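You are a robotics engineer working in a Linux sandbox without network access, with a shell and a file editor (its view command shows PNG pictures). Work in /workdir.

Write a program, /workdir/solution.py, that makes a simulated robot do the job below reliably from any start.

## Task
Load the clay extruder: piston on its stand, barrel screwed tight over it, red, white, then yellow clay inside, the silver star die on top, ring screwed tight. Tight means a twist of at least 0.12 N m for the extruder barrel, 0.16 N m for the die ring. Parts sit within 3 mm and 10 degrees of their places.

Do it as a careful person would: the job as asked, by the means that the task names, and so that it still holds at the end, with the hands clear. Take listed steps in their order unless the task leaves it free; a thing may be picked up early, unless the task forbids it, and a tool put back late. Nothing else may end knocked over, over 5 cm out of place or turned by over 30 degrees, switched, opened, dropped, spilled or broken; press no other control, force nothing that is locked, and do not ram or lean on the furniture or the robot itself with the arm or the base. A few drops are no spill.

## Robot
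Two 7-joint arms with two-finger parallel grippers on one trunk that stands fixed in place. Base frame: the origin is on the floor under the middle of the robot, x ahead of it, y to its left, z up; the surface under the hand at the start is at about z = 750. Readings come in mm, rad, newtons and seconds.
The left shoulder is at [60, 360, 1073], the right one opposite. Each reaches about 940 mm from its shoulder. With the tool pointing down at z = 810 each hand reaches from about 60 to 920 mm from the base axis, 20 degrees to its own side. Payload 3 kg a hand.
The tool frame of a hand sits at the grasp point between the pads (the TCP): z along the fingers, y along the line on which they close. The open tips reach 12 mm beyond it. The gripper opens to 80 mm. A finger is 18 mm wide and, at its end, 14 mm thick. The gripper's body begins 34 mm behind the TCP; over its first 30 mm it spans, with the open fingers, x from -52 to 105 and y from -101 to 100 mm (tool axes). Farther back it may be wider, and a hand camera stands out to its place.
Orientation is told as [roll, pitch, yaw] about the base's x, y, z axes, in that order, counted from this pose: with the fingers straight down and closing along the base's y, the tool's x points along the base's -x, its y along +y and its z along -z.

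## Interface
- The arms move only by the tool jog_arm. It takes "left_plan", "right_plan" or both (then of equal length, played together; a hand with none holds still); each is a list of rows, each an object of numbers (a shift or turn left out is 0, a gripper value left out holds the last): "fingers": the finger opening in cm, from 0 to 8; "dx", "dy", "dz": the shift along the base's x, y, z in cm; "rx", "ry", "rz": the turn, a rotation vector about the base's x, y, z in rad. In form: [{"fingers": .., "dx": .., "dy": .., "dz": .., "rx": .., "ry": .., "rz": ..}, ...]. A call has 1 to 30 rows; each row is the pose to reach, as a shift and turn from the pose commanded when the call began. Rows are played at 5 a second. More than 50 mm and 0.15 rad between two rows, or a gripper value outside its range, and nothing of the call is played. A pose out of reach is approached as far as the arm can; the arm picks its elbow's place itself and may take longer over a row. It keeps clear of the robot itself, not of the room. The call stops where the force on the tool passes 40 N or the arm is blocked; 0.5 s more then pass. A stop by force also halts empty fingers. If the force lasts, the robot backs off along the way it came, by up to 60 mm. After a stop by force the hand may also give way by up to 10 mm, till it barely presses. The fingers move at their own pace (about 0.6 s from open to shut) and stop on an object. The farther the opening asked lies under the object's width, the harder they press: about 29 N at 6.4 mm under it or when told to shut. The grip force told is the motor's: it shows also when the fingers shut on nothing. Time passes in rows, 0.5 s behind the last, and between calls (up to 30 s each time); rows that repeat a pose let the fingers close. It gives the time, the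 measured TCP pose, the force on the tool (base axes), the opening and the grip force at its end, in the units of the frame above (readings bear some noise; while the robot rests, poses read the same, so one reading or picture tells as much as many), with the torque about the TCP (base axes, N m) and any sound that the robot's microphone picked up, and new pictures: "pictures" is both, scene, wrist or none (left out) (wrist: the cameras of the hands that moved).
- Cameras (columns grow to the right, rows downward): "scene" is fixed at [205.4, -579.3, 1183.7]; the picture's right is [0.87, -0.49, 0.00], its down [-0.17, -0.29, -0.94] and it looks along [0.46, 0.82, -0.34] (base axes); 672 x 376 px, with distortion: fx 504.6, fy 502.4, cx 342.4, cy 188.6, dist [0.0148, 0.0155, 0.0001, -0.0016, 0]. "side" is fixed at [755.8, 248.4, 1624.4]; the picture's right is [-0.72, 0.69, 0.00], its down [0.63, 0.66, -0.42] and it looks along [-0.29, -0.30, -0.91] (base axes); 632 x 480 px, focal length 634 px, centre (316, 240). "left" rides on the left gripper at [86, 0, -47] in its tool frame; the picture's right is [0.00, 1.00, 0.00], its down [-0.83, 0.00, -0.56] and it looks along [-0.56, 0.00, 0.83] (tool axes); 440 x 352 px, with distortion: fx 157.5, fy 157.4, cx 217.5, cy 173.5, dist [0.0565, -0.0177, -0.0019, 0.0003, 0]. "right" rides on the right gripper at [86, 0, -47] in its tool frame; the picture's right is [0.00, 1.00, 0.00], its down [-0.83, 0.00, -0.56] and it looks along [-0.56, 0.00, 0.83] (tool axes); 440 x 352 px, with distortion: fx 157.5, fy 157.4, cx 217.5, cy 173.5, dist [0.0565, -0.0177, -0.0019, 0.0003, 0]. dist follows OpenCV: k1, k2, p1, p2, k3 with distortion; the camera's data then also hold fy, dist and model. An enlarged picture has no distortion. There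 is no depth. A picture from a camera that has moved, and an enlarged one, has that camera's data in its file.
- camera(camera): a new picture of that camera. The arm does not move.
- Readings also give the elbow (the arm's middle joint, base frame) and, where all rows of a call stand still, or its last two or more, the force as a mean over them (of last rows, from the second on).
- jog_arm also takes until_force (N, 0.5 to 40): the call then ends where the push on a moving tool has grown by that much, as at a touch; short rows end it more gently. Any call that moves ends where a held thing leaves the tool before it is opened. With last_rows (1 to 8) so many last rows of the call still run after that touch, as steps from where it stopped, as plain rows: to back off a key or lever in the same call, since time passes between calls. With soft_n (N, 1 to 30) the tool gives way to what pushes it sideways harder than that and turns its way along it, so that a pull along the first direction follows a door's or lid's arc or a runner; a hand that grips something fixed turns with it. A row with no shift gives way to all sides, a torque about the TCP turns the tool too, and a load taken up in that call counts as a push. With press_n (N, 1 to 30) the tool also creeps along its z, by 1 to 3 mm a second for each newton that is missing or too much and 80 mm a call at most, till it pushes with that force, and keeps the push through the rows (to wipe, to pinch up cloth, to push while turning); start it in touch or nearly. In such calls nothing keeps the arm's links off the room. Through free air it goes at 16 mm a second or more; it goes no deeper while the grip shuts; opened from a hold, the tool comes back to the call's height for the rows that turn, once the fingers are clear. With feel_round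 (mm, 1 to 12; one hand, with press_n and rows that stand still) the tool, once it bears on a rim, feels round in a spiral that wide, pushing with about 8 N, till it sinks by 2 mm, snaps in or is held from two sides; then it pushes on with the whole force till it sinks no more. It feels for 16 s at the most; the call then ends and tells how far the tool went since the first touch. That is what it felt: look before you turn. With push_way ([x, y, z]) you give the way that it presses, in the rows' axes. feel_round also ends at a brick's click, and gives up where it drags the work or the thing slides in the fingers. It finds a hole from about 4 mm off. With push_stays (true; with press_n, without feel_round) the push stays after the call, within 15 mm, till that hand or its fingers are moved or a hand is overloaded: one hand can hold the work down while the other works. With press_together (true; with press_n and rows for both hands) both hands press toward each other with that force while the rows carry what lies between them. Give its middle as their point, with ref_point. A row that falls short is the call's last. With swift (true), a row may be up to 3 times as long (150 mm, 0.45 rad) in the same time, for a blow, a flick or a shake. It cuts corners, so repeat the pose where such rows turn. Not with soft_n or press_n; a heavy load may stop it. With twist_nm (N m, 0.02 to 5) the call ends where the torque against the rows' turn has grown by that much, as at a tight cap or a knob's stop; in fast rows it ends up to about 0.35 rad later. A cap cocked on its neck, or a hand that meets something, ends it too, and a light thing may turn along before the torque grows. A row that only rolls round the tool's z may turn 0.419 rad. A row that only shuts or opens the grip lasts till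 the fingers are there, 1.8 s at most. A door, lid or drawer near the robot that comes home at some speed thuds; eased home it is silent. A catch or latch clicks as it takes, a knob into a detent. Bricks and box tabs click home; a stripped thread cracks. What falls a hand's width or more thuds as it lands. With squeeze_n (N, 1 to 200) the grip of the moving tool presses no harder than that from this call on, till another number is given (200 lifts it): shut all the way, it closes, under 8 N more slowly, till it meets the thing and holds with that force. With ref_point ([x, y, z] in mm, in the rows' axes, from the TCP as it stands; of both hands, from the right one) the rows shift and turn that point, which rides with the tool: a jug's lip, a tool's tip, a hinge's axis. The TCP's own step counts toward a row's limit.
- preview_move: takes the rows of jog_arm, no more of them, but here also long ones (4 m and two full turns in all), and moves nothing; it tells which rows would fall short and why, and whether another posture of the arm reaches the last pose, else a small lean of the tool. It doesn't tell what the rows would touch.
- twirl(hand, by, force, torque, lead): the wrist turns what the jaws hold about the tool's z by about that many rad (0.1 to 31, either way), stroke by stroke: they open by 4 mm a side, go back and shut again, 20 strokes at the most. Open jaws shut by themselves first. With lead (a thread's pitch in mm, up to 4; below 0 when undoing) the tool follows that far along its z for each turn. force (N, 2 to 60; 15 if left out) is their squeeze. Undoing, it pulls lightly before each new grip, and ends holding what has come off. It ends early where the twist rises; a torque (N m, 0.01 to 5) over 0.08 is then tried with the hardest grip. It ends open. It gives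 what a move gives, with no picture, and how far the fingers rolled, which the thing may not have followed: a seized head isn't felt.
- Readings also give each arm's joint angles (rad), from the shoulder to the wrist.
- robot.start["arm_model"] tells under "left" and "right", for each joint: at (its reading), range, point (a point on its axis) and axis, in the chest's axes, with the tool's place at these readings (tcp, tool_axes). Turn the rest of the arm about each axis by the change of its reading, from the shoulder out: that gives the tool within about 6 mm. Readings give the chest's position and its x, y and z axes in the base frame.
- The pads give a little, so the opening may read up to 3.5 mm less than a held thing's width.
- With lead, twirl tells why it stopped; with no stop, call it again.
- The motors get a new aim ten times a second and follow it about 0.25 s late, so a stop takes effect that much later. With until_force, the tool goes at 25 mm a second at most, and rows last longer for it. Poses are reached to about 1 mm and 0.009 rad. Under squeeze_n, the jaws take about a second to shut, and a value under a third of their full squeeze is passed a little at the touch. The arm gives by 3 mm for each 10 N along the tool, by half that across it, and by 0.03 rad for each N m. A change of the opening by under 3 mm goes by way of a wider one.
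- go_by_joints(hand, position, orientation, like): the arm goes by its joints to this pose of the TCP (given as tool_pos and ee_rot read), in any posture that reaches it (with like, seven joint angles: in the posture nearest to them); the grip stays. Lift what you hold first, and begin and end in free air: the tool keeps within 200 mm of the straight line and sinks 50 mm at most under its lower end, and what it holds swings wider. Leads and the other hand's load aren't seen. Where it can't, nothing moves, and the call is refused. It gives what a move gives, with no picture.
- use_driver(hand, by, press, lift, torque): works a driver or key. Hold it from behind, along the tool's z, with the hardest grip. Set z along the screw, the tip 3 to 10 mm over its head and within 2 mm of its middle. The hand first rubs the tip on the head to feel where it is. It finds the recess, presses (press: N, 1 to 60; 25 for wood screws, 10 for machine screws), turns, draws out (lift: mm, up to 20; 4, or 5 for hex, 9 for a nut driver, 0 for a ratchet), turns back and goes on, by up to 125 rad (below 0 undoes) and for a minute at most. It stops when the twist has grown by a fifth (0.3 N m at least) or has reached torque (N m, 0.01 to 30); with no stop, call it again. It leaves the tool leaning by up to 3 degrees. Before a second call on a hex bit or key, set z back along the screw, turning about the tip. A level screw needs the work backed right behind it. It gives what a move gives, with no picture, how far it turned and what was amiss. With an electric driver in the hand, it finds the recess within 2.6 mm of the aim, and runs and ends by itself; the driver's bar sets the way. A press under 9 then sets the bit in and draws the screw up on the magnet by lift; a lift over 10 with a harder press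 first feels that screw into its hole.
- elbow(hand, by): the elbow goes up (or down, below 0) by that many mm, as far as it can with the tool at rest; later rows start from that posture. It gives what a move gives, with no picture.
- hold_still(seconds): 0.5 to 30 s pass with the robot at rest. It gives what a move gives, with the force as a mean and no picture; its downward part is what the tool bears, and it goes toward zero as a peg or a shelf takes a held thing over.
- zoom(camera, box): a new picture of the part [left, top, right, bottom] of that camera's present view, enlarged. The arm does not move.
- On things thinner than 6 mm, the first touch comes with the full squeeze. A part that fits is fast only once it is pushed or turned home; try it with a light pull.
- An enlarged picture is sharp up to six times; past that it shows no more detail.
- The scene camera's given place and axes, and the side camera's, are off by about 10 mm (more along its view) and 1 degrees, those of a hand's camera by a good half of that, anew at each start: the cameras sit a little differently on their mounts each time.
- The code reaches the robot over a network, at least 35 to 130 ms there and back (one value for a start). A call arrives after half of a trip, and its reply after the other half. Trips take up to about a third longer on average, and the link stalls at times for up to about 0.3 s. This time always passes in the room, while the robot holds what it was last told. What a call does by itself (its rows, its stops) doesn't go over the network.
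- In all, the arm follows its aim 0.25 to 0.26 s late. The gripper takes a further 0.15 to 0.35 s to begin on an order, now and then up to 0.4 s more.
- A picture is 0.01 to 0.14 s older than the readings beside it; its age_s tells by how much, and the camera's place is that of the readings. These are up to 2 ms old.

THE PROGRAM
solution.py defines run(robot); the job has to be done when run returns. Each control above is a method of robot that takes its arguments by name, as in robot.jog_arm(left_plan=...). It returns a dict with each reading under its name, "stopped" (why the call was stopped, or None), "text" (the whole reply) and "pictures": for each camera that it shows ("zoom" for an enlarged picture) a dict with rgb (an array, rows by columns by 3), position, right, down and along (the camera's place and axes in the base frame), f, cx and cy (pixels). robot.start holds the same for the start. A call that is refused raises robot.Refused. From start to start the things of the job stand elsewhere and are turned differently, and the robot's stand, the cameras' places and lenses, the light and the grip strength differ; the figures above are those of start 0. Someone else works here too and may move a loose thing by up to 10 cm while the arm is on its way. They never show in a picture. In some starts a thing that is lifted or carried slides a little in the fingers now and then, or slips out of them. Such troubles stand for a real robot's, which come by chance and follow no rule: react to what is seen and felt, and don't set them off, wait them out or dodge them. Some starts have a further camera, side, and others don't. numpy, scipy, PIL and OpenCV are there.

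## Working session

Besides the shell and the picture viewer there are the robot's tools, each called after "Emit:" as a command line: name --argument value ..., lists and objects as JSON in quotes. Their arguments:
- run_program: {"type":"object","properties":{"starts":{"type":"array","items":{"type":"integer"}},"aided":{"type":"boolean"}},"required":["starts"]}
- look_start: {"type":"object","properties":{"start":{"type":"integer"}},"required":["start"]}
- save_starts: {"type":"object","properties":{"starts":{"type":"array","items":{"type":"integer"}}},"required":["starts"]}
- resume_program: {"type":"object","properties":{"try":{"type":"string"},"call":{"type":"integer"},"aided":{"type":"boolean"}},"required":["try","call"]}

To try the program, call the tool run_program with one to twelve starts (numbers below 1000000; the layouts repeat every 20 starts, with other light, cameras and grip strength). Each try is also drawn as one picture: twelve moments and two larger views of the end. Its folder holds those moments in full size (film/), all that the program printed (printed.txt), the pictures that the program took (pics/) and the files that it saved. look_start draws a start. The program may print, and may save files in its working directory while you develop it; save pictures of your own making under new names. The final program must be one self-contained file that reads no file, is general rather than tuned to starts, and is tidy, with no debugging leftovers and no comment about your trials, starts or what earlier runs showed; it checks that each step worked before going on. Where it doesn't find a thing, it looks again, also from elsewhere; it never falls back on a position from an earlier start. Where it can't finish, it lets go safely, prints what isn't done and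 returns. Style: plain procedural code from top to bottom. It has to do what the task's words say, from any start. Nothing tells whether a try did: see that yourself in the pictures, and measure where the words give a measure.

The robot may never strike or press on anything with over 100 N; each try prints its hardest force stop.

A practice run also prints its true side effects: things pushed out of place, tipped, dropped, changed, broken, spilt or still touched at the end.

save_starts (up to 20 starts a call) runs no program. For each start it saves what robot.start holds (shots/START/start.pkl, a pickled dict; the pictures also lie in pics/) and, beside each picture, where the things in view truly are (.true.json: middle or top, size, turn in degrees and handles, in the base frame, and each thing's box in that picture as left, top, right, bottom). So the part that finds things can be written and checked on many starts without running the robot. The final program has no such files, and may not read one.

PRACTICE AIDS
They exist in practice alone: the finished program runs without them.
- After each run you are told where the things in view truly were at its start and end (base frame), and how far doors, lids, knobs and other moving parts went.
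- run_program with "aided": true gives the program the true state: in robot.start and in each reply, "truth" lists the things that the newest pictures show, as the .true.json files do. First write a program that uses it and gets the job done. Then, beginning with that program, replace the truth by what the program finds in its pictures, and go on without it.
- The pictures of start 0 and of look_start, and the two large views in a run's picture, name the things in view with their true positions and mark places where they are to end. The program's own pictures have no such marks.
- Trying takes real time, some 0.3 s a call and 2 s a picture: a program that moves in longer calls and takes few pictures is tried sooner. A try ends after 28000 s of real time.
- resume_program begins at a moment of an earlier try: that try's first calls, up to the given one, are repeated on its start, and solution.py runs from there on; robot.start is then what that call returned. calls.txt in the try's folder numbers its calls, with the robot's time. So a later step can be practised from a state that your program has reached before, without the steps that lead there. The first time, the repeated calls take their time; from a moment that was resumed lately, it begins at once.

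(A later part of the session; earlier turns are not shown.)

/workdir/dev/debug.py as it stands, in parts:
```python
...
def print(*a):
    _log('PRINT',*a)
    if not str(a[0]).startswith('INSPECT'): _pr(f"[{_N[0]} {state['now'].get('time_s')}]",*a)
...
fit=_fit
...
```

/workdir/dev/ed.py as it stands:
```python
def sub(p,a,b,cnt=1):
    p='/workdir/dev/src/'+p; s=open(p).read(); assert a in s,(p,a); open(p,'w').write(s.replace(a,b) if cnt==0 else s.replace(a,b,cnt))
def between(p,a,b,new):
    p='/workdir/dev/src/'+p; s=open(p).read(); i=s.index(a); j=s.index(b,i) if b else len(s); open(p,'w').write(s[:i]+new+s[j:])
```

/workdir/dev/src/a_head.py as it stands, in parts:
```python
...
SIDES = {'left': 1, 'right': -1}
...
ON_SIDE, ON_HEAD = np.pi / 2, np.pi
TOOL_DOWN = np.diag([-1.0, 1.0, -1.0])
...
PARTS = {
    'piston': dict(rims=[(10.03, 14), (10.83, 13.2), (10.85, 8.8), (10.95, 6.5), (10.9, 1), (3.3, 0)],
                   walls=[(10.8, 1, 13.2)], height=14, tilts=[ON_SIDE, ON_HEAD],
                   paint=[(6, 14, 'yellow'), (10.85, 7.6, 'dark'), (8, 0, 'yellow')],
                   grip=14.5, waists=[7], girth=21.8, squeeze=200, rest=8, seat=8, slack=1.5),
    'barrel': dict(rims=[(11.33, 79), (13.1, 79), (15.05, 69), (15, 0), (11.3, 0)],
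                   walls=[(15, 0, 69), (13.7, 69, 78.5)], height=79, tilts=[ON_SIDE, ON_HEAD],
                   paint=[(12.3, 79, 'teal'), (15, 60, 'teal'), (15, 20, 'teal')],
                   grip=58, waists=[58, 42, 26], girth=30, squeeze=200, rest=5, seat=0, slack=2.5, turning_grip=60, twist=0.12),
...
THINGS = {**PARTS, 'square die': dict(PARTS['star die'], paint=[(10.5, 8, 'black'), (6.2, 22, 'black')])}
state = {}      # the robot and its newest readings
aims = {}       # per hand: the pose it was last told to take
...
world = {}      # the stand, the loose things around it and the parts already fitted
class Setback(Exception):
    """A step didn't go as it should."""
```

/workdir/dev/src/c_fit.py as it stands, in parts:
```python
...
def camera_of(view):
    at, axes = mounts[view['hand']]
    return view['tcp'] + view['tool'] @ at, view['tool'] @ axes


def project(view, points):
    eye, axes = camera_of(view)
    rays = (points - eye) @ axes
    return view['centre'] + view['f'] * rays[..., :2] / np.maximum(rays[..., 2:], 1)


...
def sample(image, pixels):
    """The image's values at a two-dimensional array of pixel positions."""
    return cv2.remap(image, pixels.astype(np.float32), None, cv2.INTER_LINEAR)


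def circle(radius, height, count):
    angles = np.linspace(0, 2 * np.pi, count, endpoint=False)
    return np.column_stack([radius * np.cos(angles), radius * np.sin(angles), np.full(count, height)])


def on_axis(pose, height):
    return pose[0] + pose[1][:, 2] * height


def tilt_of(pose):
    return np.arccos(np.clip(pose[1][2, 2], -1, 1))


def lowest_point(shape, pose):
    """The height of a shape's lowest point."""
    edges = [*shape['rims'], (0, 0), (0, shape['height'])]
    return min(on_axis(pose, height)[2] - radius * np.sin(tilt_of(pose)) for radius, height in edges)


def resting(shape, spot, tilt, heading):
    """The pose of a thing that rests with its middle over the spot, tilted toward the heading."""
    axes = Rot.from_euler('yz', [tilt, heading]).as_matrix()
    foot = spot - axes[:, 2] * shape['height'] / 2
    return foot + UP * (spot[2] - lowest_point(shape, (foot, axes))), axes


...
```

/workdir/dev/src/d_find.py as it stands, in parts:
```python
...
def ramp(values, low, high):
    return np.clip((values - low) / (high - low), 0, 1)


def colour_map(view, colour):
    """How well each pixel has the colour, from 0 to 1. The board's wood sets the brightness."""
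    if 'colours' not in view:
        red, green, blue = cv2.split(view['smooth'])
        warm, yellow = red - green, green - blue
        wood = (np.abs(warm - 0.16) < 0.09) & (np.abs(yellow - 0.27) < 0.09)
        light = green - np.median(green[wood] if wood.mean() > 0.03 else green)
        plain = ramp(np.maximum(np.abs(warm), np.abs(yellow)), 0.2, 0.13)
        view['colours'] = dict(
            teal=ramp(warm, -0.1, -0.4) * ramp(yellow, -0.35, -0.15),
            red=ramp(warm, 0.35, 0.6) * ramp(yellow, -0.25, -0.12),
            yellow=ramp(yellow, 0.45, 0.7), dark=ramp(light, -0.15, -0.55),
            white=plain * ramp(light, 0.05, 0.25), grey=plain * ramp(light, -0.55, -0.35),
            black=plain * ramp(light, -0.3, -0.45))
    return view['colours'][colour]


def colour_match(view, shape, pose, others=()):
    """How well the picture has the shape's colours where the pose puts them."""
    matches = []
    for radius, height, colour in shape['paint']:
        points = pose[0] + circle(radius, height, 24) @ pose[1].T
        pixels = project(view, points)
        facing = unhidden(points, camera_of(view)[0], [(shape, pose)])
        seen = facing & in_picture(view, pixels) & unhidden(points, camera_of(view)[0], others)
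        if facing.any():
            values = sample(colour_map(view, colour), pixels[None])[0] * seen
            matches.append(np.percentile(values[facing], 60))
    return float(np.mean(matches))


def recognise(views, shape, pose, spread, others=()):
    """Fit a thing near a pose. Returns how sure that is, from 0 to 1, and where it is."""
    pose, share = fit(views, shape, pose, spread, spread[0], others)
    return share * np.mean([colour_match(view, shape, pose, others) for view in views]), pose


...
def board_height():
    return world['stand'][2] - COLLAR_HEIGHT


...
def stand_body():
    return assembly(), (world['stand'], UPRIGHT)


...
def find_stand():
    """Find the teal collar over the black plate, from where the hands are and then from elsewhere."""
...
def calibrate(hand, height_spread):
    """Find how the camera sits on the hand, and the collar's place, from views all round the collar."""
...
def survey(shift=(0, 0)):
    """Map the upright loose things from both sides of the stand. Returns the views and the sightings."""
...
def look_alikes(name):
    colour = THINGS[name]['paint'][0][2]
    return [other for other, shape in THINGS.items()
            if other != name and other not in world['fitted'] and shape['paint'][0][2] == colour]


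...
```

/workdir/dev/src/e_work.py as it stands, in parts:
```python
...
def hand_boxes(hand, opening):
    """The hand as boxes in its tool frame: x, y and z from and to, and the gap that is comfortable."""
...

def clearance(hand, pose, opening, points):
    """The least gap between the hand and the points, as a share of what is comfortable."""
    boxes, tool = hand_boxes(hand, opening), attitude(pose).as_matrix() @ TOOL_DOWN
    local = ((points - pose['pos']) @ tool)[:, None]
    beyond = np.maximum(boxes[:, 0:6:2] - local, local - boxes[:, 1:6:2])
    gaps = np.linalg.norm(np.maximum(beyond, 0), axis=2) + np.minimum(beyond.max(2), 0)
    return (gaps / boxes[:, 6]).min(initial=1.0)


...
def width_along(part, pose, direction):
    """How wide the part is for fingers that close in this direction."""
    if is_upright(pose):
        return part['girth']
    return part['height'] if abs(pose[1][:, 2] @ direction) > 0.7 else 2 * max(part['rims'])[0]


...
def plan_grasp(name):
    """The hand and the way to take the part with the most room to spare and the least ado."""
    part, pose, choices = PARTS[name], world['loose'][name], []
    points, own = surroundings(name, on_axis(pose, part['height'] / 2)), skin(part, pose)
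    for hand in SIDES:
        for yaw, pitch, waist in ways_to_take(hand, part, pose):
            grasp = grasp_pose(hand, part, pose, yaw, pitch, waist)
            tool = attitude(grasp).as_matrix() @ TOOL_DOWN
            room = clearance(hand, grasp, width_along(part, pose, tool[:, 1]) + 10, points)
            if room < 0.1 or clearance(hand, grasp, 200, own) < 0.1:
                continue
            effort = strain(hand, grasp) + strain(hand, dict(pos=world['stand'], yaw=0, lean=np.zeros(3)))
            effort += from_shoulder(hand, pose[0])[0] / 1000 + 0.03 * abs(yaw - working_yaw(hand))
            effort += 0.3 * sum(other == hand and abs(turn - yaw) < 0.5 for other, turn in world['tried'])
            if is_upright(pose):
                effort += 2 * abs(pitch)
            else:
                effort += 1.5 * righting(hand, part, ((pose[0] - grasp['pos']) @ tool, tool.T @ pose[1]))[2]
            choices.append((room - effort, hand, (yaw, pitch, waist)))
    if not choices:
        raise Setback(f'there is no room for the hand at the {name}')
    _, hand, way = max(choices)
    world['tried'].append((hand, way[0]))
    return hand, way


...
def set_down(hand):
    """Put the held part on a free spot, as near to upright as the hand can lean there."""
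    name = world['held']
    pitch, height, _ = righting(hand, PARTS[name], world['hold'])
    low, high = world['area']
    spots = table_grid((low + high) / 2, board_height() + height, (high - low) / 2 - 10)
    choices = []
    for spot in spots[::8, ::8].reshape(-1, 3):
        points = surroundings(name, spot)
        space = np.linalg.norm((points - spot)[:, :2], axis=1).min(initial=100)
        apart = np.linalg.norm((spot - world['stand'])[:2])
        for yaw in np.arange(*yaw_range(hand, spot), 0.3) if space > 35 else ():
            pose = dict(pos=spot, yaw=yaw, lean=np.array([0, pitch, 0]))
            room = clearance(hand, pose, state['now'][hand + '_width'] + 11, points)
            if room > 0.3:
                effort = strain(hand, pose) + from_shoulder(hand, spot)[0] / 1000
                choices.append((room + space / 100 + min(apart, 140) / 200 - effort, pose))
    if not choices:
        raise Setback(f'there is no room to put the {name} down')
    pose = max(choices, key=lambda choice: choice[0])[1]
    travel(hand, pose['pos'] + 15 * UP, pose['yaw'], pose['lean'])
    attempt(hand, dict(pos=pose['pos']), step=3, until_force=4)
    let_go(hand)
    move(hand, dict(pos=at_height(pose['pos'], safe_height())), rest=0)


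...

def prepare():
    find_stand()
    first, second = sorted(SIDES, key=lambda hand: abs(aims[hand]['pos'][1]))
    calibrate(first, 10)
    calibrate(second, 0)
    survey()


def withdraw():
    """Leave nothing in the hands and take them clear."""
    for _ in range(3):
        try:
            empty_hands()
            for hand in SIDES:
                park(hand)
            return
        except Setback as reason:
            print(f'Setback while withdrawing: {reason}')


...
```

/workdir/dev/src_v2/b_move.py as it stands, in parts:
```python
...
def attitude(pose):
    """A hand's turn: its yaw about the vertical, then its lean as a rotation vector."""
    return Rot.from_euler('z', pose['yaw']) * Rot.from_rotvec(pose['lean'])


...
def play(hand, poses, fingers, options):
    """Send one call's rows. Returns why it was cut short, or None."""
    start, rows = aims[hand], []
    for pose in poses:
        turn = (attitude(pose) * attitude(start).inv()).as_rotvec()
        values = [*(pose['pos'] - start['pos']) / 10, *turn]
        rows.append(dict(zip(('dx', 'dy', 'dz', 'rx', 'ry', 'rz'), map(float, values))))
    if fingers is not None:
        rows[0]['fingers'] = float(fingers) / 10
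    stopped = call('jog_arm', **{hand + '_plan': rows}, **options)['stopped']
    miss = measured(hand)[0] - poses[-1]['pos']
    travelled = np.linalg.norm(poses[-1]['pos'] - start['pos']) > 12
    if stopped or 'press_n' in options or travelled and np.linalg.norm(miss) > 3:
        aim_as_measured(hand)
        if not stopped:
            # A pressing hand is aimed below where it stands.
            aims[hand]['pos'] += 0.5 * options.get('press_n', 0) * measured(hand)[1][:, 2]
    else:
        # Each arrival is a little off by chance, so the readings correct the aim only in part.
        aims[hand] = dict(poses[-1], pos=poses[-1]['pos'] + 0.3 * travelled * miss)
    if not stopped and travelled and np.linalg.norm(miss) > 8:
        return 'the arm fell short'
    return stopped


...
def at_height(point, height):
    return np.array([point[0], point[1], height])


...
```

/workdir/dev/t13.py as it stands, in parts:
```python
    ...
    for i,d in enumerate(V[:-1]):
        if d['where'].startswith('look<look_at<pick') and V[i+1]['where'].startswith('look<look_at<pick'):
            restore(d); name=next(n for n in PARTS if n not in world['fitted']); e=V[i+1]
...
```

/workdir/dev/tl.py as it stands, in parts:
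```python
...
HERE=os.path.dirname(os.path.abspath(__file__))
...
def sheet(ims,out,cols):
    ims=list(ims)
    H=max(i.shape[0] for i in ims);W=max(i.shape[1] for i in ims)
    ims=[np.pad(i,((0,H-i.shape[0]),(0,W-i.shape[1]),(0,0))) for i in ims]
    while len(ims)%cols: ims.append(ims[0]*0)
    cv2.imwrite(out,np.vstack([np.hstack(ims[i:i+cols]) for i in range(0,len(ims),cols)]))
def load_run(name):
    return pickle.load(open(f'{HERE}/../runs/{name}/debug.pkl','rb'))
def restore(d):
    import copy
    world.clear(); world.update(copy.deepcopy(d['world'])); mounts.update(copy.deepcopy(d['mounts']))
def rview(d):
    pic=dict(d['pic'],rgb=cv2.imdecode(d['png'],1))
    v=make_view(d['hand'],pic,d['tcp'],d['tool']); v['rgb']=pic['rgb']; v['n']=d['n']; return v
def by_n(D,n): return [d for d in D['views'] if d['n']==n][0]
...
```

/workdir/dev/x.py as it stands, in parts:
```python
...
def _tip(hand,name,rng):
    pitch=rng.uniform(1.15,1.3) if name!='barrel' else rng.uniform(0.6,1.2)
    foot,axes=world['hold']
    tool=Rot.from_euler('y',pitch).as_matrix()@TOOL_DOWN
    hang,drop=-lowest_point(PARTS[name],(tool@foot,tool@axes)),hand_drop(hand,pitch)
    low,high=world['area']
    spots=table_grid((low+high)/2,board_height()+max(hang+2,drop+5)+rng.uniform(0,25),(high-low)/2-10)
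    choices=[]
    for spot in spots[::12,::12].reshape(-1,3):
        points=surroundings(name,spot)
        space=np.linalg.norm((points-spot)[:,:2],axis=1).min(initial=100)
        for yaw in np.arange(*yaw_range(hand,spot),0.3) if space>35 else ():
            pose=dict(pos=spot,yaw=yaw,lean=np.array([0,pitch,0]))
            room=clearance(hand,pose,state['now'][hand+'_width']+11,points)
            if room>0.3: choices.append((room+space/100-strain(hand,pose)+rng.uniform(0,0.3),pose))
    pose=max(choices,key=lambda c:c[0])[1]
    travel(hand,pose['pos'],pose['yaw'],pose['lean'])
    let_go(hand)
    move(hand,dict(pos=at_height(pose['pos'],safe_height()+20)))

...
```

```bash
cd /workdir/dev; cat tl.py; cat lg.sh ex.sh; cat ed.py; cat t14.py; ls ../runs | tail -30
```

```text
import pickle,sys,os,glob,time
import cv2,numpy as np
np.set_printoptions(precision=2,suppress=True,linewidth=190)
HERE=os.path.dirname(os.path.abspath(__file__))
for f in sorted(glob.glob(HERE+'/src/*.py')): exec(compile(open(f).read(),f,'exec'))
def nominal():
    for h in SIDES: mounts[h]=(CAMERA_AT.copy(),CAMERA_AXES.copy())
nominal()
def oldview(d):
    v=make_view(d['hand'],d['pic'],np.array(d['pos']),Rot.from_euler('xyz',d['rot']).as_matrix()@TOOL_DOWN); v['rgb']=d['pic']['rgb']; v['name']=d['name']; return v
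def draw(v,items,k=2,text=None,crop=None):
    im=cv2.resize(v['rgb'][:,:,::-1],None,fx=k,fy=k,interpolation=cv2.INTER_CUBIC)
    for it in items:
        for u in outline(v,*it)[1]: cv2.circle(im,tuple(np.round(((u+.5)*k-.5)*16).astype(int)),12,(255,0,255),-1,cv2.LINE_AA,4)
    if text: cv2.putText(im,text,(3,15),0,0.5,(0,0,255),1)
    return im
def sheet(ims,out,cols):
    ims=list(ims)
    H=max(i.shape[0] for i in ims);W=max(i.shape[1] for i in ims)
    ims=[np.pad(i,((0,H-i.shape[0]),(0,W-i.shape[1]),(0,0))) for i in ims]
    while len(ims)%cols: ims.append(ims[0]*0)
    cv2.imwrite(out,np.vstack([np.hstack(ims[i:i+cols]) for i in range(0,len(ims),cols)]))
def load_run(name):
    return pickle.load(open(f'{HERE}/../runs/{name}/debug.pkl','rb'))
def restore(d):
    import copy
    world.clear(); world.update(copy.deepcopy(d['world'])); mounts.update(copy.deepcopy(d['mounts']))
def rview(d):
    pic=dict(d['pic'],rgb=cv2.imdecode(d['png'],1))
    v=make_view(d['hand'],pic,d['tcp'],d['tool']); v['rgb']=pic['rgb']; v['n']=d['n']; return v
def by_n(D,n): return [d for d in D['views'] if d['n']==n][0]
def show(run,ns,out='/workdir/view/v.png',k=1,cols=3,fits=True):
    D=load_run(run); ims=[]
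    for n in ns:
        d=by_n(D,n); restore(d); v=rview(d); items=[]
        if fits and d['fits']:
            seen=set()
            for w,shape,p,others,q,m in sorted(d['fits'],key=lambda f:-f[4]):
                key=shape['height']
                if key not in seen: seen.add(key); items.append((shape,p,others)); mounts.update(m)
        ims.append(draw(v,items,k,f"{n} {d['where'][:40]}"))
    sheet(ims,out,cols)
def brief(truth):
    return '; '.join(f"{t['name'].split()[-1] if 'die' not in t['name'] else t['name']} {np.round(t['centre'],1).tolist()}" for t in truth or [] if any(k in t['name'] for k in('piston','slug','die','barrel','stand')))
if __name__=='__main__':
    show(sys.argv[1],[int(a) for a in sys.argv[2].split(',')],k=float(sys.argv[3]) if len(sys.argv)>3 else 1,cols=int(sys.argv[4]) if len(sys.argv)>4 else 3,fits=len(sys.argv)<6)
#!/bin/bash
# lg.sh run_folder from to [width]
awk -v a=$2 -v b=$3 '{ if ($1 ~ /^[0-9]+$/) n=$1; if (n>=a && n<=b) print }' /workdir/runs/$1/log.txt | sed -e 's/np.float64//g' -e 's/; the commanded pose.*//' | cut -c1-${4:-220}
#!/bin/bash
# ex.sh run from to : only the perception lines
awk -v a=$2 -v b=$3 '{ if ($1 ~ /^[0-9]+$/) n=$1; if (n>=a && n<=b) print }' /workdir/runs/$1/log.txt | grep -E "examine|TRUTH|======|PRINT|set_down|^[0-9]+ [0-9.]+ (pick|let_go)| pick at" | sed -e 's/ M \[[^]]*\]//' -e 's/ F \[[^]]*\]//' | cut -c1-${4:-170}
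def sub(p,a,b,cnt=1):
    p='/workdir/dev/src/'+p; s=open(p).read(); assert a in s,(p,a); open(p,'w').write(s.replace(a,b) if cnt==0 else s.replace(a,b,cnt))
def between(p,a,b,new):
    p='/workdir/dev/src/'+p; s=open(p).read(); i=s.index(a); j=s.index(b,i) if b else len(s); open(p,'w').write(s[:i]+new+s[j:])
# candidate spots on the recorded survey views of the tipping test
from tl import *
import re,ast
for run in sorted(glob.glob(HERE+'/../runs/023_*')):
    D=load_run(run.split('/')[-1]); n=0; seen=set()
    for l in open(run+'/log.txt'):
        m=re.match(r'(\d+) ',l)
        if m: n=int(m[1])
        if l.startswith('======'): name=l[7:].split(' call')[0]
        if l.startswith('TRUTH'):
            cs=[np.array(c) for _,c in ast.literal_eval(l[6:])]
            if 'clay' in name: cs=[c for c in cs if c[2]!=767]
            if not cs or (name,tuple(cs[0])) in seen: continue
            seen.add((name,tuple(cs[0])))
            ds=[d for d in D['views'] if d['n']<=n and 'survey_views' in d['where']][-4:]
            restore(ds[-1]); vs=[rview(d) for d in ds]
            world['loose']=identify(sight(vs,list(THINGS)))
            print(run[-2:],name,cs[0],'up' if name in world['loose'] else '--',[int(min(np.hypot(*(s-c)[:2]) for c in cs)) for s in likely_spots(vs,name)])
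019_start7
020_start7
021_start10
021_start11
021_start12
021_start13
021_start14
021_start2
021_start8
021_start9
022_start12
022_start15
022_start16
022_start17
022_start18
022_start19
022_start20
022_start8
023_start21
023_start23
023_start26
023_start29
023_start33
023_start39
024_start21
024_start23
024_start26
024_start29
024_start33
024_start39
```

```bash
cd /workdir/dev; python3 - <<'E'
from ed import *
sub('e_work.py','''def clearance(hand, pose, opening, points):
    """The least gap between the hand and the points, as a share of what is comfortable."""
    boxes, tool = hand_boxes(hand, opening), attitude(pose).as_matrix() @ TOOL_DOWN
''','''def clearance(boxes, pose, points):
    """The least gap between a hand's boxes and the points, as a share of what is comfortable."""
    tool = attitude(pose).as_matrix() @ TOOL_DOWN
''')
sub('e_work.py','''            room = clearance(hand, grasp, width_along(part, pose, tool[:, 1]) + 10, points)
            if room < 0.1 or clearance(hand, grasp, 200, own) < 0.1:
''','''            boxes = hand_boxes(hand, width_along(part, pose, tool[:, 1]) + 10)
            room = clearance(boxes, grasp, points)
            if room < 0.1 or clearance(boxes[2:], grasp, own) < 0.1:
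''')
sub('e_work.py','''room = clearance(hand, pose, state['now'][hand + '_width'] + 11, points)''','''room = clearance(hand_boxes(hand, state['now'][hand + '_width'] + 11), pose, points)''')
sub('a_head.py',"paint=[(12.3, 79, 'teal'), (15, 60, 'teal'), (15, 20, 'teal')]","paint=[(12.3, 79, 'teal'), (15, 60, 'teal'), (15, 20, 'teal'), (13, 0, 'teal')]")
sub('d_find.py',"return float(np.mean(matches))","return float(np.mean(matches or 0))")
E
sed -i "s/room=clearance(hand,pose,state\['now'\]\[hand+'_width'\]+11,points)/room=clearance(hand_boxes(hand,state['now'][hand+'_width']+11),pose,points)/" x.py
grep -h -B1 -A0 "STUDY piston" ../runs/024_*/log.txt | head -60; grep -H "TRUTH.*piston" ../runs/024_*/log.txt | awk '!s[$0]++'
```

```text
     fit [153, 155, 157] recognise<study<study at [605.32 -49.11 758.81] d [-0.01 -0.42 -0.  ] tilt [-0.  0.] q 0.81
     STUDY piston [605. -51. 758.] -> (array([605.3, -48.7, 765.8]), array([-0.,  0.,  1.]))
--
     fit [168, 170, 172] recognise<study<study at [605.81 -48.83 757.78] d [ 0.38 -0.28 -0.  ] tilt [-0.  0.] q 0.77
     STUDY piston [605. -51. 758.] -> (array([605.4, -48.6, 764.8]), array([-0., -0.,  1.]))
--
     fit [183, 185, 187] recognise<study<study at [605.32 -49.1  758.59] d [ 0.01 -0.48 -0.  ] tilt [0. 0.] q 0.79
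     STUDY piston [605. -50. 758.] -> (array([605.3, -48.6, 765.6]), array([-0.,  0.,  1.]))
--
     fit [199, 201, 203] recognise<study<study at [605.55 -49.14 758.33] d [ 0.07 -0.51 -0.  ] tilt [-0.  0.] q 0.77
     STUDY piston [605. -50. 758.] -> (array([605.5, -48.6, 765.3]), array([-0.,  0.,  1.]))
--
     fit [214, 216, 218] recognise<study<study at [605.18 -49.32 758.54] d [-0.02 -0.49 -0.  ] tilt [0. 0.] q 0.78
     STUDY piston [605. -50. 758.] -> (array([605.2, -48.8, 765.5]), array([-0.,  0.,  1.]))
--
     fit [229, 231, 233] recognise<study<study at [605.39 -49.08 758.99] d [ 0.09 -0.42 -0.  ] tilt [0. 0.] q 0.78
     STUDY piston [605. -50. 758.] -> (array([605.3, -48.7, 766. ]), array([-0.,  0.,  1.]))
--
     fit [364, 366, 368] recognise<study<study at [606.15  47.97 758.89] d [-0.09  0.51 -0.  ] tilt [ 0. -0.] q 0.77
     STUDY piston [605.  47. 759.] -> (array([606.2,  47.5, 765.9]), array([-0., -0.,  1.]))
--
     fit [379, 381, 383] recognise<study<study at [606.16  47.75 758.76] d [-0.13  0.54 -0.  ] tilt [ 0. -0.] q 0.81
     STUDY piston [605.  47. 759.] -> (array([606.3,  47.2, 765.8]), array([-0., -0.,  1.]))
--
     fit [394, 396, 398] recognise<study<study at [606.3   47.71 758.88] d [-0.12  0.51 -0.  ] tilt [ 0. -0.] q 0.82
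     STUDY piston [605.  47. 759.] -> (array([606.4,  47.2, 765.9]), array([-0., -0.,  1.]))
--
     fit [410, 412, 414] recognise<study<study at [606.14  47.75 759.5 ] d [-0.1   0.56 -0.  ] tilt [0. 0.] q 0.79
     STUDY piston [606.  46. 759.] -> (array([606.2,  47.2, 766.5]), array([-0., -0.,  1.]))
--
     fit [425, 427, 429] recognise<study<study at [606.16  48.07 759.34] d [-0.09  0.58 -0.  ] tilt [ 0. -0.] q 0.84
     STUDY piston [605.  47. 759.] -> (array([606.3,  47.5, 766.3]), array([-0., -0.,  1.]))
--
     fit [440, 442, 444] recognise<study<study at [606.09  47.92 759.52] d [-0.06  0.51 -0.  ] tilt [ 0. -0.] q 0.8
     STUDY piston [605.  47. 759.] -> (array([606.2,  47.4, 766.5]), array([-0., -0.,  1.]))
--
     fit [456, 458, 460] recognise<study<study at [606.13  47.72 758.57] d [-0.16  0.46 -0.  ] tilt [0. 0.] q 0.82
     STUDY piston [605.  47. 759.] -> (array([606.3,  47.3, 765.6]), array([-0.,  0.,  1.]))
--
     fit [45, 47, 49] recognise<study<study at [ 683.25 -246.16  759.29] d [ 0.21 -0.29 -0.  ] tilt [-0.  0.] q 0.83
     STUDY piston [ 683. -247.  759.] -> (array([ 683. , -245.9,  767. ]), array([ 0.07, -0.03, -1.  ]))
--
     fit [60, 62, 64] recognise<study<study at [ 683.22 -246.11  757.81] d [ 0.13 -0.23 -0.  ] tilt [-0.  0.] q 0.78
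     STUDY piston [ 683. -247.  759.] -> (array([ 683.1, -245.9,  765.6]), array([ 0.07, -0.04, -1.  ]))
--
     fit [75, 77, 79] recognise<study<study at [ 683.1  -246.11  758.52] d [ 0.18 -0.2  -0.  ] tilt [-0. -0.] q 0.79
     STUDY piston [ 683. -248.  759.] -> (array([ 682.9, -245.9,  766.1]), array([ 0.06, -0.02, -1.  ]))
--
     fit [91, 93, 95] recognise<study<study at [ 683.23 -246.1   758.76] d [ 0.16 -0.24 -0.  ] tilt [-0. -0.] q 0.77
     STUDY piston [ 683. -247.  759.] -> (array([ 683.1, -245.9,  766.4]), array([ 0.07, -0.02, -1.  ]))
--
     fit [106, 108, 110] recognise<study<study at [ 683.21 -245.85  758.13] d [ 0.18 -0.14 -0.  ] tilt [-0. -0.] q 0.79
     STUDY piston [ 683. -246.  759.] -> (array([ 683. , -245.7,  765.9]), array([ 0.07, -0.03, -1.  ]))
--
     fit [121, 123, 125] recognise<study<study at [ 683.3  -246.18  758.68] d [ 0.08 -0.24 -0.  ] tilt [-0. -0.] q 0.77
     STUDY piston [ 683. -247.  759.] -> (array([ 683.2, -245.9,  766.3]), array([ 0.06, -0.02, -1.  ]))
--
     fit [137, 139, 141] recognise<study<study at [ 683.31 -246.22  759.35] d [ 0.06 -0.34 -0.  ] tilt [-0. -0.] q 0.7
     STUDY piston [ 683. -247.  759.] -> (array([ 683.3, -245.9,  766.3]), array([-0.,  0.,  1.]))
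--
../runs/024_start21/log.txt:TRUTH [('piston', [605.0, -49.0, 766.0])]
../runs/024_start23/log.txt:TRUTH [('piston', [606.0, 47.0, 766.0])]
../runs/024_start26/log.txt:TRUTH [('piston', [683.0, -246.0, 766.0])]
../runs/024_start29/log.txt:TRUTH [('piston', [685.0, -162.0, 766.0])]
../runs/024_start33/log.txt:TRUTH [('piston', [716.0, 44.0, 766.0])]
../runs/024_start39/log.txt:TRUTH [('piston', [721.0, 249.0, 766.0])]
```

```bash
cd /workdir/dev; ./lg.sh 024_start21 80 90 260 | grep -v " fit"; echo; ./lg.sh 024_start39 219 226 260 | grep -v " fit"
```

```text
81 camera {'camera': 'side'} taken
TRUTH [('extruder barrel', [666.0, 84.0, 798.0])]
82 156.3 travel<survey<search L 18   pos [648.1, 98.0, 996.7] rot [-0.002, -0.002, -0.002] F [-0.18, 0.15, 0.16] M [0.01, 0.01, 0.0] w 79.9 0.1 j [0.4, 0.4, -0.0, 1.8, 0.0, 1.0, 0.4] 
85 159.2 travel<park<make_room L 10   pos [530.3, 390.4, 1045.8] rot [-0.002, -0.002, -0.004] F [-0.66, 0.43, 0.05] M [-0.03, 0.0, -0.01] w 79.9 0.1 j [0.2, -0.2, -0.2, 2.4, -0.1, 1.0, -0.0] 
86 161.5 travel<survey<search R 9   pos [647.5, -153.6, 994.8] rot [0.004, 0.0, -0.002] F [0.5, 0.61, -0.12] M [-0.05, -0.04, 0.01] w 79.6 0.0 j [0.6, 0.3, -0.3, 1.9, 0.1, 1.0, 0.3] 
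     identify {'piston': ([605.4, -50.1, 758.2], 1.0), 'barrel': ([666.5, 83.3, 758.2], 1.0), 'red clay': ([657.4, -123.6, 758.2], 1.0), 'white clay': ([591.4, -123.5, 758.2], 1.0), 'yellow clay': ([606.5, 14.1, 758.2], 1.0), 'star die': ([678.2, -174.7, 758.2
89 166.0 travel<park<make_room R 8   pos [536.6, -395.5, 1048.6] rot [0.002, 0.002, 0.002] F [-0.19, -0.66, 0.29] M [0.0, 0.03, -0.02] w 79.6 0.0 j [0.5, -0.2, -0.6, 2.3, -0.1, 1.0, 0.0] 
90 camera {'camera': 'side'} taken
TRUTH [('extruder barrel', [666.0, 84.0, 798.0])]

221 427.8 travel<park<make_room L 8   pos [529.7, 392.5, 1050.5] rot [-0.002, 0.002, -0.003] F [-0.47, 0.81, 0.02] M [0.02, 0.0, 0.01] w 79.8 0.0 j [0.3, -0.2, -0.4, 2.4, -0.1, 1.0, 0.0] 
222 430.6 travel<survey<search R 11   pos [652.2, -49.9, 992.0] rot [0.005, 0.0, -0.002] F [0.37, 0.41, 0.17] M [-0.02, 0.02, 0.03] w 80.0 0.0 j [0.7, 0.4, -0.2, 1.7, 0.1, 1.0, 0.4] 
     identify {'piston': ([721.4, 251.0, 760.5], 1.0), 'barrel': ([738.8, 180.1, 760.5], 1.0), 'red clay': ([737.6, -114.4, 760.5], 1.0), 'white clay': ([609.9, 0.4, 760.5], 1.0), 'yellow clay': ([683.5, 158.4, 760.5], 1.0), 'star die': ([622.4, 104.0, 760.5],
225 436.5 travel<park<make_room R 11   pos [528.6, -397.8, 1052.6] rot [0.0, 0.003, 0.002] F [0.2, -0.55, -0.05] M [0.03, -0.01, 0.01] w 80.0 0.0 j [0.5, -0.2, -0.5, 2.4, -0.1, 1.0, 0.0] 
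226 camera {'camera': 'side'} taken
TRUTH [('extruder barrel', [738.0, 178.0, 798.0])]
```

```bash
cd /workdir/dev; grep -H -E "examine" ../runs/023_*/log.txt | awk '{print}' | grep -E "axis \[ ?-?0\.[0-9]* +-?0\.[0-9]* +-(1\.|0\.9)" | cut -c1-200 | head -40; cat multi.py
```

```text
../runs/023_start21/log.txt:     examine [206] at [587.87 -47.26 771.69] axis [ 0. -0. -1.] q 0.82
../runs/023_start21/log.txt:     examine [211] at [588.13 -47.78 772.61] axis [-0.  0. -1.] q 0.45
../runs/023_start21/log.txt:     examine [226] at [587.81 -47.21 771.6 ] axis [ 0. -0. -1.] q 0.8
../runs/023_start21/log.txt:     examine [231] at [587.78 -46.99 772.65] axis [ 0. -0. -1.] q 0.41
../runs/023_start21/log.txt:     examine [245] at [587.85 -47.36 771.57] axis [ 0. -0. -1.] q 0.73
../runs/023_start21/log.txt:     examine [250] at [587.74 -46.74 772.83] axis [ 0. -0. -1.] q 0.47
../runs/023_start21/log.txt:     examine [257] at [588.04 -47.89 772.99] axis [ 0.  0. -1.] q 0.5
../runs/023_start21/log.txt:     examine [402] at [710.48  99.4  772.78] axis [ 0. -0. -1.] q 0.81
../runs/023_start21/log.txt:     examine [407] at [710.62  99.52 772.78] axis [ 0. -0. -1.] q 0.78
../runs/023_start21/log.txt:     examine [412] at [710.5   99.77 772.57] axis [ 0. -0. -1.] q 0.78
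../runs/023_start21/log.txt:     examine [435] at [687.09  44.57 772.81] axis [ 0. -0. -1.] q 0.81
../runs/023_start21/log.txt:     examine [440] at [687.25  44.61 772.69] axis [ 0. -0. -1.] q 0.79
../runs/023_start21/log.txt:     examine [445] at [687.34  44.89 772.84] axis [ 0. -0. -1.] q 0.78
../runs/023_start23/log.txt:     examine [116] at [603.79 130.87 773.78] axis [ 0. -0. -1.] q 0.81
../runs/023_start23/log.txt:     examine [121] at [603.5  129.91 773.11] axis [-0. -0. -1.] q 0.72
../runs/023_start23/log.txt:     examine [126] at [603.93 129.82 773.35] axis [-0.  0. -1.] q 0.72
../runs/023_start26/log.txt:     examine [215] at [610.72  81.18 773.69] axis [ 0. -0. -1.] q 0.63
../runs/023_start33/log.txt:     examine [90] at [573.13  -8.74 772.09] axis [ 0. -0. -1.] q 0.4
../runs/023_start39/log.txt:     examine [281] at [634.78 254.01 773.65] axis [-0. -0. -1.] q 0.73
from tl import *
ims=[]
for a in sys.argv[1:]:
    run,ns=a.split(':'); D=load_run(run)
    for n in map(int,ns.split(',')):
        d=by_n(D,n); restore(d); v=rview(d); items=[]
        if d['fits']:
            w,shape,p,others,q,m=sorted(d['fits'],key=lambda f:-f[4]-(f[0]=='examine'))[0]; items=[(shape,p,others)]
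        ims.append(draw(v,items,1,f"{run[4:]} {n} {d['where'][:20]}"))
sheet(ims,'/workdir/view/v.png',4)
```

```bash
cd /workdir/dev; grep -H -E "^======" ../runs/023_start{21,23,26,33,39}/log.txt | cut -c1-80; cat > t15.py <<'E'
from tl import *
ims=[]
for run,ns in (('023_start21',(206,211,402,407,412)),('023_start23',(116,121)),('023_start26',(215,)),('023_start39',(281,)),('024_start26',(45,47,49))):
    D=load_run(run)
    for n in ns:
        d=by_n(D,n); restore(d); v=rview(d)
        w,shape,p,others,q,m=[f for f in d['fits'] if f[0]=='examine'][0]
        top=on_axis(p,0 if p[1][2,2]<0 else 14)
        c=project(v,top).astype(int)
        s=v['f']/np.linalg.norm(camera_of(v)[0]-top)*22
        im=cv2.getRectSubPix(v['rgb'][:,:,::-1].copy(),(int(2*s),int(2*s)),tuple(map(float,c)))
        im=cv2.resize(im,(260,260),interpolation=cv2.INTER_CUBIC)
        pts=project(v,top+circle(1.5,0,24))
        vals={k:round(float(np.percentile(sample(colour_map(v,k),pts[None])[0],60)),2) for k in('dark','yellow')}
        print(run,n,shape['height'],shape['girth'],vals,sample(v['smooth'],pts[None])[0].mean(0),sample(v['smooth'],project(v,top+circle(7,0,24))[None])[0].mean(0))
        cv2.putText(im,f'{run[4:]} {n}',(3,15),0,0.5,(0,0,255),1); ims.append(im)
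sheet(ims,'/workdir/view/v.png',4)
E
python3 t15.py
```

```text
../runs/023_start21/log.txt:====== barrel call 35 wall 45
../runs/023_start21/log.txt:====== piston call 170 wall 376
../runs/023_start21/log.txt:====== red clay call 311 wall 750
../runs/023_start21/log.txt:====== ring call 369 wall 876
../runs/023_start23/log.txt:====== barrel call 32 wall 42
../runs/023_start23/log.txt:====== star die call 48 wall 73
../runs/023_start23/log.txt:====== ring call 84 wall 146
../runs/023_start23/log.txt:====== red clay call 219 wall 467
../runs/023_start26/log.txt:====== piston call 37 wall 45
../runs/023_start26/log.txt:====== yellow clay call 50 wall 72
../runs/023_start26/log.txt:====== ring call 169 wall 295
../runs/023_start26/log.txt:====== barrel call 273 wall 567
../runs/023_start33/log.txt:====== ring call 35 wall 43
../runs/023_start33/log.txt:====== red clay call 146 wall 265
../runs/023_start33/log.txt:====== barrel call 212 wall 415
../runs/023_start33/log.txt:====== star die call 377 wall 838
../runs/023_start39/log.txt:====== piston call 32 wall 44
../runs/023_start39/log.txt:====== barrel call 45 wall 66
../runs/023_start39/log.txt:====== star die call 173 wall 382
../runs/023_start39/log.txt:====== ring call 248 wall 601
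023_start21 206 14 21.8 {'dark': 1.0, 'yellow': 1.0} [4.47 4.08 3.11] [4.76 4.52 3.71]
023_start21 211 14 21.8 {'dark': 1.0, 'yellow': 1.0} [4.22 3.85 3.09] [4.99 4.78 4.28]
023_start21 402 14 35.4 {'dark': 1.0, 'yellow': 0.0} [3.05 3.96 3.94] [3.21 3.87 3.77]
023_start21 407 14 35.4 {'dark': 1.0, 'yellow': 0.0} [3.07 3.73 3.63] [3.2  4.03 3.91]
023_start21 412 14 35.4 {'dark': 1.0, 'yellow': 0.0} [3.1  3.81 3.7 ] [3.23 4.09 3.98]
023_start23 116 14 35.4 {'dark': 1.0, 'yellow': 0.0} [3.02 3.97 3.95] [3.23 4.07 3.96]
023_start23 121 14 35.4 {'dark': 0.6, 'yellow': 0.0} [3.63 4.42 4.19] [3.57 4.37 4.14]
023_start26 215 14 35.4 {'dark': 0.86, 'yellow': 0.0} [3.59 4.45 4.3 ] [3.51 4.38 4.25]
023_start39 281 14 35.4 {'dark': 0.9, 'yellow': 0.0} [3.41 4.32 4.2 ] [3.33 4.23 4.15]
024_start26 45 14 21.8 {'dark': 0.0, 'yellow': 0.54} [5.5  5.42 4.83] [5.5  5.42 4.83]
024_start26 47 14 21.8 {'dark': 0.0, 'yellow': 1.0} [5.05 4.85 4.05] [5.05 4.85 4.05]
024_start26 49 14 21.8 {'dark': 0.14, 'yellow': 1.0} [4.98 4.77 3.96] [4.99 4.78 3.97]
```

View /workdir/view/v.png

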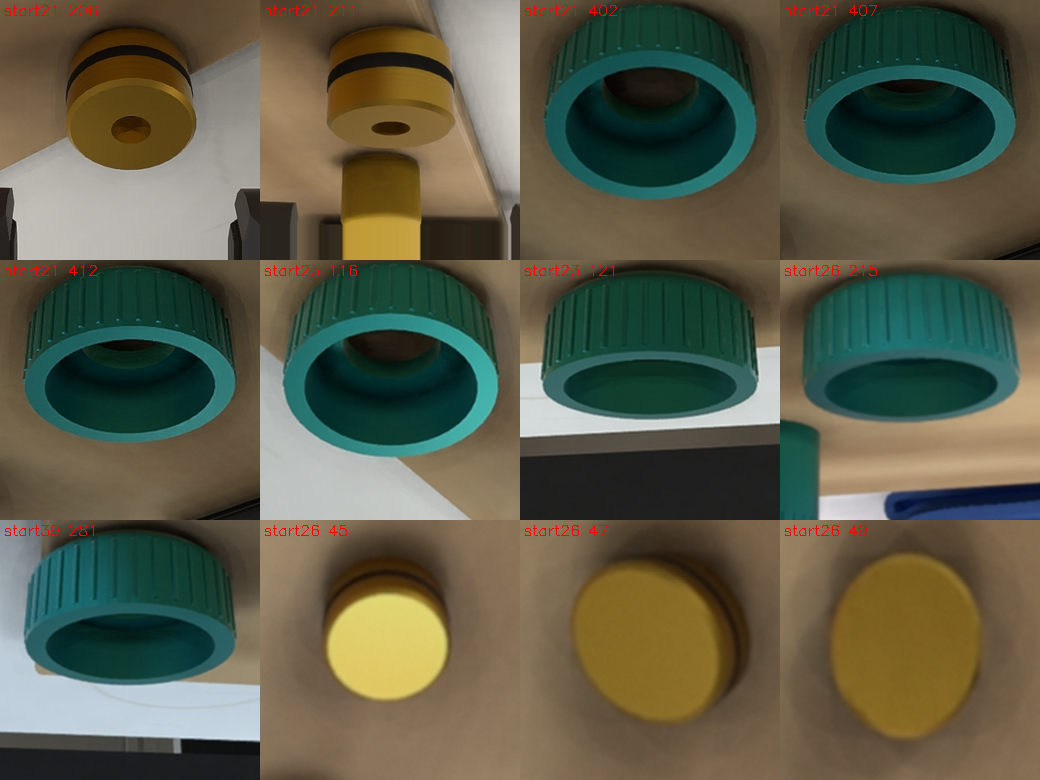

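```bash
cd /workdir/dev; cat > t16.py <<'E'
from tl import *
def both(run,ns,spot,name='piston'):
    D=load_run(run); ds=[by_n(D,n) for n in ns]; restore(ds[0]); vs=[rview(d) for d in ds]
    spot=at_height(np.array(spot,float),board_height()); out=[]
    for nm,tilt in ((name,0),(name,ON_HEAD))+tuple((o,0) for o in ['yellow clay'] if name=='piston'):
        sh=THINGS[nm]
        p,q=fit(vs,sh,resting(sh,spot,tilt,0),(12,8,0.2),12,[stand_body()])
        out.append(f"{nm[:6]} {tilt:.0f}: q {q:.2f} c {[round(colour_match(v,sh,p),2) for v in vs]} z {lowest_point(sh,p)-board_height():.1f} t {tilt_of(p):.2f}")
    print(run[4:],ns,' | '.join(out))
for n in (206,211,226,231,245,250,257): both('023_start21',[n],(588,-47))
for ns in ([45,47,49],[60,62,64],[137,139,141]): both('024_start26',ns,(683,-246))
for ns in ([153,155,157],[168,170,172]): both('024_start21',ns,(605,-49))
for ns in ([364,366,368],): both('024_start23',ns,(606,47))
E
python3 t16.py
```

```text
start21 [206] piston 0: q 0.75 c [1.0] z -0.4 t 0.01 | piston 3: q 0.86 c [1.0] z -0.6 t 3.12 | yellow 0: q 0.74 c [0.5] z -1.7 t 0.04
start21 [211] piston 0: q 0.61 c [0.63] z -0.1 t 0.01 | piston 3: q 0.75 c [0.62] z -0.5 t 3.12 | yellow 0: q 0.63 c [0.57] z -0.8 t 0.03
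start21 [226] piston 0: q 0.75 c [1.0] z -0.5 t 0.01 | piston 3: q 0.87 c [1.0] z -0.7 t 3.12 | yellow 0: q 0.73 c [0.5] z -1.7 t 0.04
start21 [231] piston 0: q 0.64 c [0.57] z -0.1 t 0.01 | piston 3: q 0.69 c [0.56] z 0.4 t 3.14 | yellow 0: q 0.68 c [0.46] z -1.0 t 0.03
start21 [245] piston 0: q 0.74 c [1.0] z -0.4 t 0.01 | piston 3: q 0.86 c [1.0] z -0.7 t 3.12 | yellow 0: q 0.72 c [0.5] z -1.7 t 0.04
start21 [250] piston 0: q 0.64 c [0.63] z 0.0 t 0.01 | piston 3: q 0.69 c [0.6] z 0.6 t 3.14 | yellow 0: q 0.69 c [0.56] z -0.7 t 0.03
start21 [257] piston 0: q 0.64 c [0.67] z 0.2 t 0.01 | piston 3: q 0.70 c [0.66] z 0.6 t 3.14 | yellow 0: q 0.68 c [0.62] z -0.9 t 0.03
start26 [45, 47, 49] piston 0: q 0.76 c [0.78, 1.0, 0.77] z 0.8 t 0.02 | piston 3: q 0.78 c [0.8, 1.0, 0.79] z 0.3 t 3.07 | yellow 0: q 0.83 c [0.3, 0.53, 0.87] z -0.1 t 0.02
start26 [60, 62, 64] piston 0: q 0.75 c [0.78, 1.0, 0.78] z -0.6 t 0.01 | piston 3: q 0.75 c [0.79, 1.0, 0.82] z -1.3 t 3.06 | yellow 0: q 0.77 c [0.34, 0.62, 0.85] z -1.7 t 0.02
start26 [137, 139, 141] piston 0: q 0.80 c [0.79, 1.0, 0.76] z 0.3 t 0.01 | piston 3: q 0.76 c [0.79, 1.0, 0.76] z -0.2 t 3.09 | yellow 0: q 0.79 c [0.37, 0.64, 0.83] z -1.5 t 0.05
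start21 [153, 155, 157] piston 0: q 0.87 c [1.0, 1.0, 0.76] z 0.4 t 0.04 | piston 3: q 0.79 c [1.0, 1.0, 0.77] z 0.1 t 3.06 | yellow 0: q 0.90 c [0.64, 0.62, 1.0] z -1.8 t 0.03
start21 [168, 170, 172] piston 0: q 0.89 c [1.0, 1.0, 0.77] z -0.6 t 0.04 | piston 3: q 0.85 c [1.0, 1.0, 0.84] z -0.9 t 3.04 | yellow 0: q 0.82 c [0.74, 0.63, 1.0] z -1.1 t 0.04
start23 [364, 366, 368] piston 0: q 0.85 c [1.0, 1.0, 0.71] z -0.2 t 0.02 | piston 3: q 0.80 c [1.0, 1.0, 0.71] z -0.6 t 3.12 | yellow 0: q 0.84 c [0.53, 0.5, 1.0] z -2.2 t 0.06
```

```bash
cd /workdir/dev; python3 - <<'E'
from ed import *
sub('a_head.py',"(10.85, 7.6, 'dark'), (8, 0, 'yellow')]","(10.85, 7.6, 'dark'), (8, 0, 'yellow'), (3.3, 0, 'edge')]")
sub('d_find.py',"            black=plain * ramp(light, -0.3, -0.45))","""            black=plain * ramp(light, -0.3, -0.45),
            edge=ramp(np.linalg.norm(np.dstack(view['slopes']), axis=2), 0.03, 0.07))""")
sub('b_move.py',"np.linalg.norm(miss) > 8:","np.linalg.norm(miss) > 12:")
between('e_work.py','def prepare():','def withdraw','''def prepare():
    """Find the stand, measure both hand cameras against it and map the loose things."""
    for _ in range(3):
        try:
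            find_stand()
            first, second = sorted(SIDES, key=lambda hand: abs(aims[hand]['pos'][1]))
            calibrate(first, 10)
            calibrate(second, 0)
            survey()
            return
        except Setback as reason:
            print(f'Setback while looking round: {reason}')
    raise Setback('the stand could not be measured')


''')
E
python3 t16.py
cat > t17.py <<'E'
# measure_closely margins on recorded close views
from tl import *
res={}
for run in sorted(glob.glob(HERE+'/../runs/02[12]_*')):
    D=load_run(run.split('/')[-1]); seen=set()
    for d in D['views']:
        if not d['fits'] or 'look_at<' not in d['where']: continue
        w,shape,p,others,q,m=d['fits'][0]
        if 'pick' not in d['where'] or d['width']<shape['girth']+5: continue
        name=[n for n in PARTS if n not in d['world']['fitted']][0]
        if name not in d['world']['loose']: continue
        restore(d); v=[rview(d)]; part=PARTS[name]; before=world['loose'][name]
        s,pose=recognise(v,part,before,(10,5,0),[stand_body()])
        rivals=[(THINGS[o],before) for o in look_alikes(name)]+[(part,resting(part,before[0],ON_HEAD,0))]*(ON_HEAD in part['tilts'])
        rs=[round(recognise(v,*r,(10,0,0),[stand_body()])[0],2) for r in rivals]
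        res.setdefault(name,[]).append((round(s,2),rs))
for k,v in res.items(): print(k,*[f"{s}{r}".replace('np.float64','').replace('(','').replace(')','') for s,r in v])
E
python3 t17.py
```

```text
start21 [206] piston 0: q 0.75 c [1.0] z -0.4 t 0.01 | piston 3: q 0.86 c [1.0] z -0.6 t 3.12 | yellow 0: q 0.74 c [0.5] z -1.7 t 0.04
start21 [211] piston 0: q 0.61 c [0.63] z -0.1 t 0.01 | piston 3: q 0.75 c [0.75] z -0.5 t 3.12 | yellow 0: q 0.63 c [0.57] z -0.8 t 0.03
start21 [226] piston 0: q 0.75 c [1.0] z -0.5 t 0.01 | piston 3: q 0.87 c [1.0] z -0.7 t 3.12 | yellow 0: q 0.73 c [0.5] z -1.7 t 0.04
start21 [231] piston 0: q 0.64 c [0.57] z -0.1 t 0.01 | piston 3: q 0.69 c [0.7] z 0.4 t 3.14 | yellow 0: q 0.68 c [0.46] z -1.0 t 0.03
start21 [245] piston 0: q 0.74 c [1.0] z -0.4 t 0.01 | piston 3: q 0.86 c [1.0] z -0.7 t 3.12 | yellow 0: q 0.72 c [0.5] z -1.7 t 0.04
start21 [250] piston 0: q 0.64 c [0.63] z 0.0 t 0.01 | piston 3: q 0.69 c [0.67] z 0.6 t 3.14 | yellow 0: q 0.69 c [0.56] z -0.7 t 0.03
start21 [257] piston 0: q 0.64 c [0.67] z 0.2 t 0.01 | piston 3: q 0.70 c [0.77] z 0.6 t 3.14 | yellow 0: q 0.68 c [0.62] z -0.9 t 0.03
start26 [45, 47, 49] piston 0: q 0.76 c [0.78, 1.0, 0.77] z 0.8 t 0.02 | piston 3: q 0.78 c [0.53, 0.67, 0.53] z 0.3 t 3.07 | yellow 0: q 0.83 c [0.3, 0.53, 0.87] z -0.1 t 0.02
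start26 [60, 62, 64] piston 0: q 0.75 c [0.78, 1.0, 0.78] z -0.6 t 0.01 | piston 3: q 0.75 c [0.53, 0.67, 0.55] z -1.3 t 3.06 | yellow 0: q 0.77 c [0.34, 0.62, 0.85] z -1.7 t 0.02
start26 [137, 139, 141] piston 0: q 0.80 c [0.79, 1.0, 0.76] z 0.3 t 0.01 | piston 3: q 0.76 c [0.53, 0.67, 0.51] z -0.2 t 3.09 | yellow 0: q 0.79 c [0.37, 0.64, 0.83] z -1.5 t 0.05
start21 [153, 155, 157] piston 0: q 0.87 c [1.0, 1.0, 0.76] z 0.4 t 0.04 | piston 3: q 0.79 c [0.67, 0.67, 0.51] z 0.1 t 3.06 | yellow 0: q 0.90 c [0.64, 0.62, 1.0] z -1.8 t 0.03
start21 [168, 170, 172] piston 0: q 0.89 c [1.0, 1.0, 0.77] z -0.6 t 0.04 | piston 3: q 0.85 c [0.67, 0.67, 0.56] z -0.9 t 3.04 | yellow 0: q 0.82 c [0.74, 0.63, 1.0] z -1.1 t 0.04
start23 [364, 366, 368] piston 0: q 0.85 c [1.0, 1.0, 0.71] z -0.2 t 0.02 | piston 3: q 0.80 c [0.67, 0.67, 0.47] z -0.6 t 3.12 | yellow 0: q 0.84 c [0.53, 0.5, 1.0] z -2.2 t 0.06
```

```bash
cd /workdir/dev; python3 - <<'E'
from tl import *
D=load_run('022_start15')
for d in D['views'][14:32]: print(d['n'],d['where'],d['width'],len(d['fits']))
E
```

```text
31 look<survey_views<survey 80.2 0
32 look<survey_views<survey 80.2 0
34 look<check_neighbours<approach 32.2 1
37 look<look_at<still_as_planned 32.2 2
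40 look<look_at<pick 20.2 1
42 look<look_at<check_hold 20.4 2
43 look<locate_stand<insert 20.4 1
47 look<look_at<check_hold 20.6 2
50 look<look_at_top<confirm_seated 60.4 2
52 look<look_at_top<confirm_seated 60.4 2
54 look<check_neighbours<approach 40.3 1
56 look<look_at<still_as_planned 40.3 2
58 look<check_neighbours<approach 40.3 1
60 look<look_at<still_as_planned 40.3 2
63 look<look_at<pick 29.6 1
65 look<look_at<check_hold 29.6 2
66 look<locate_stand<insert 29.6 1
71 look<look_at<check_hold 29.6 2
```

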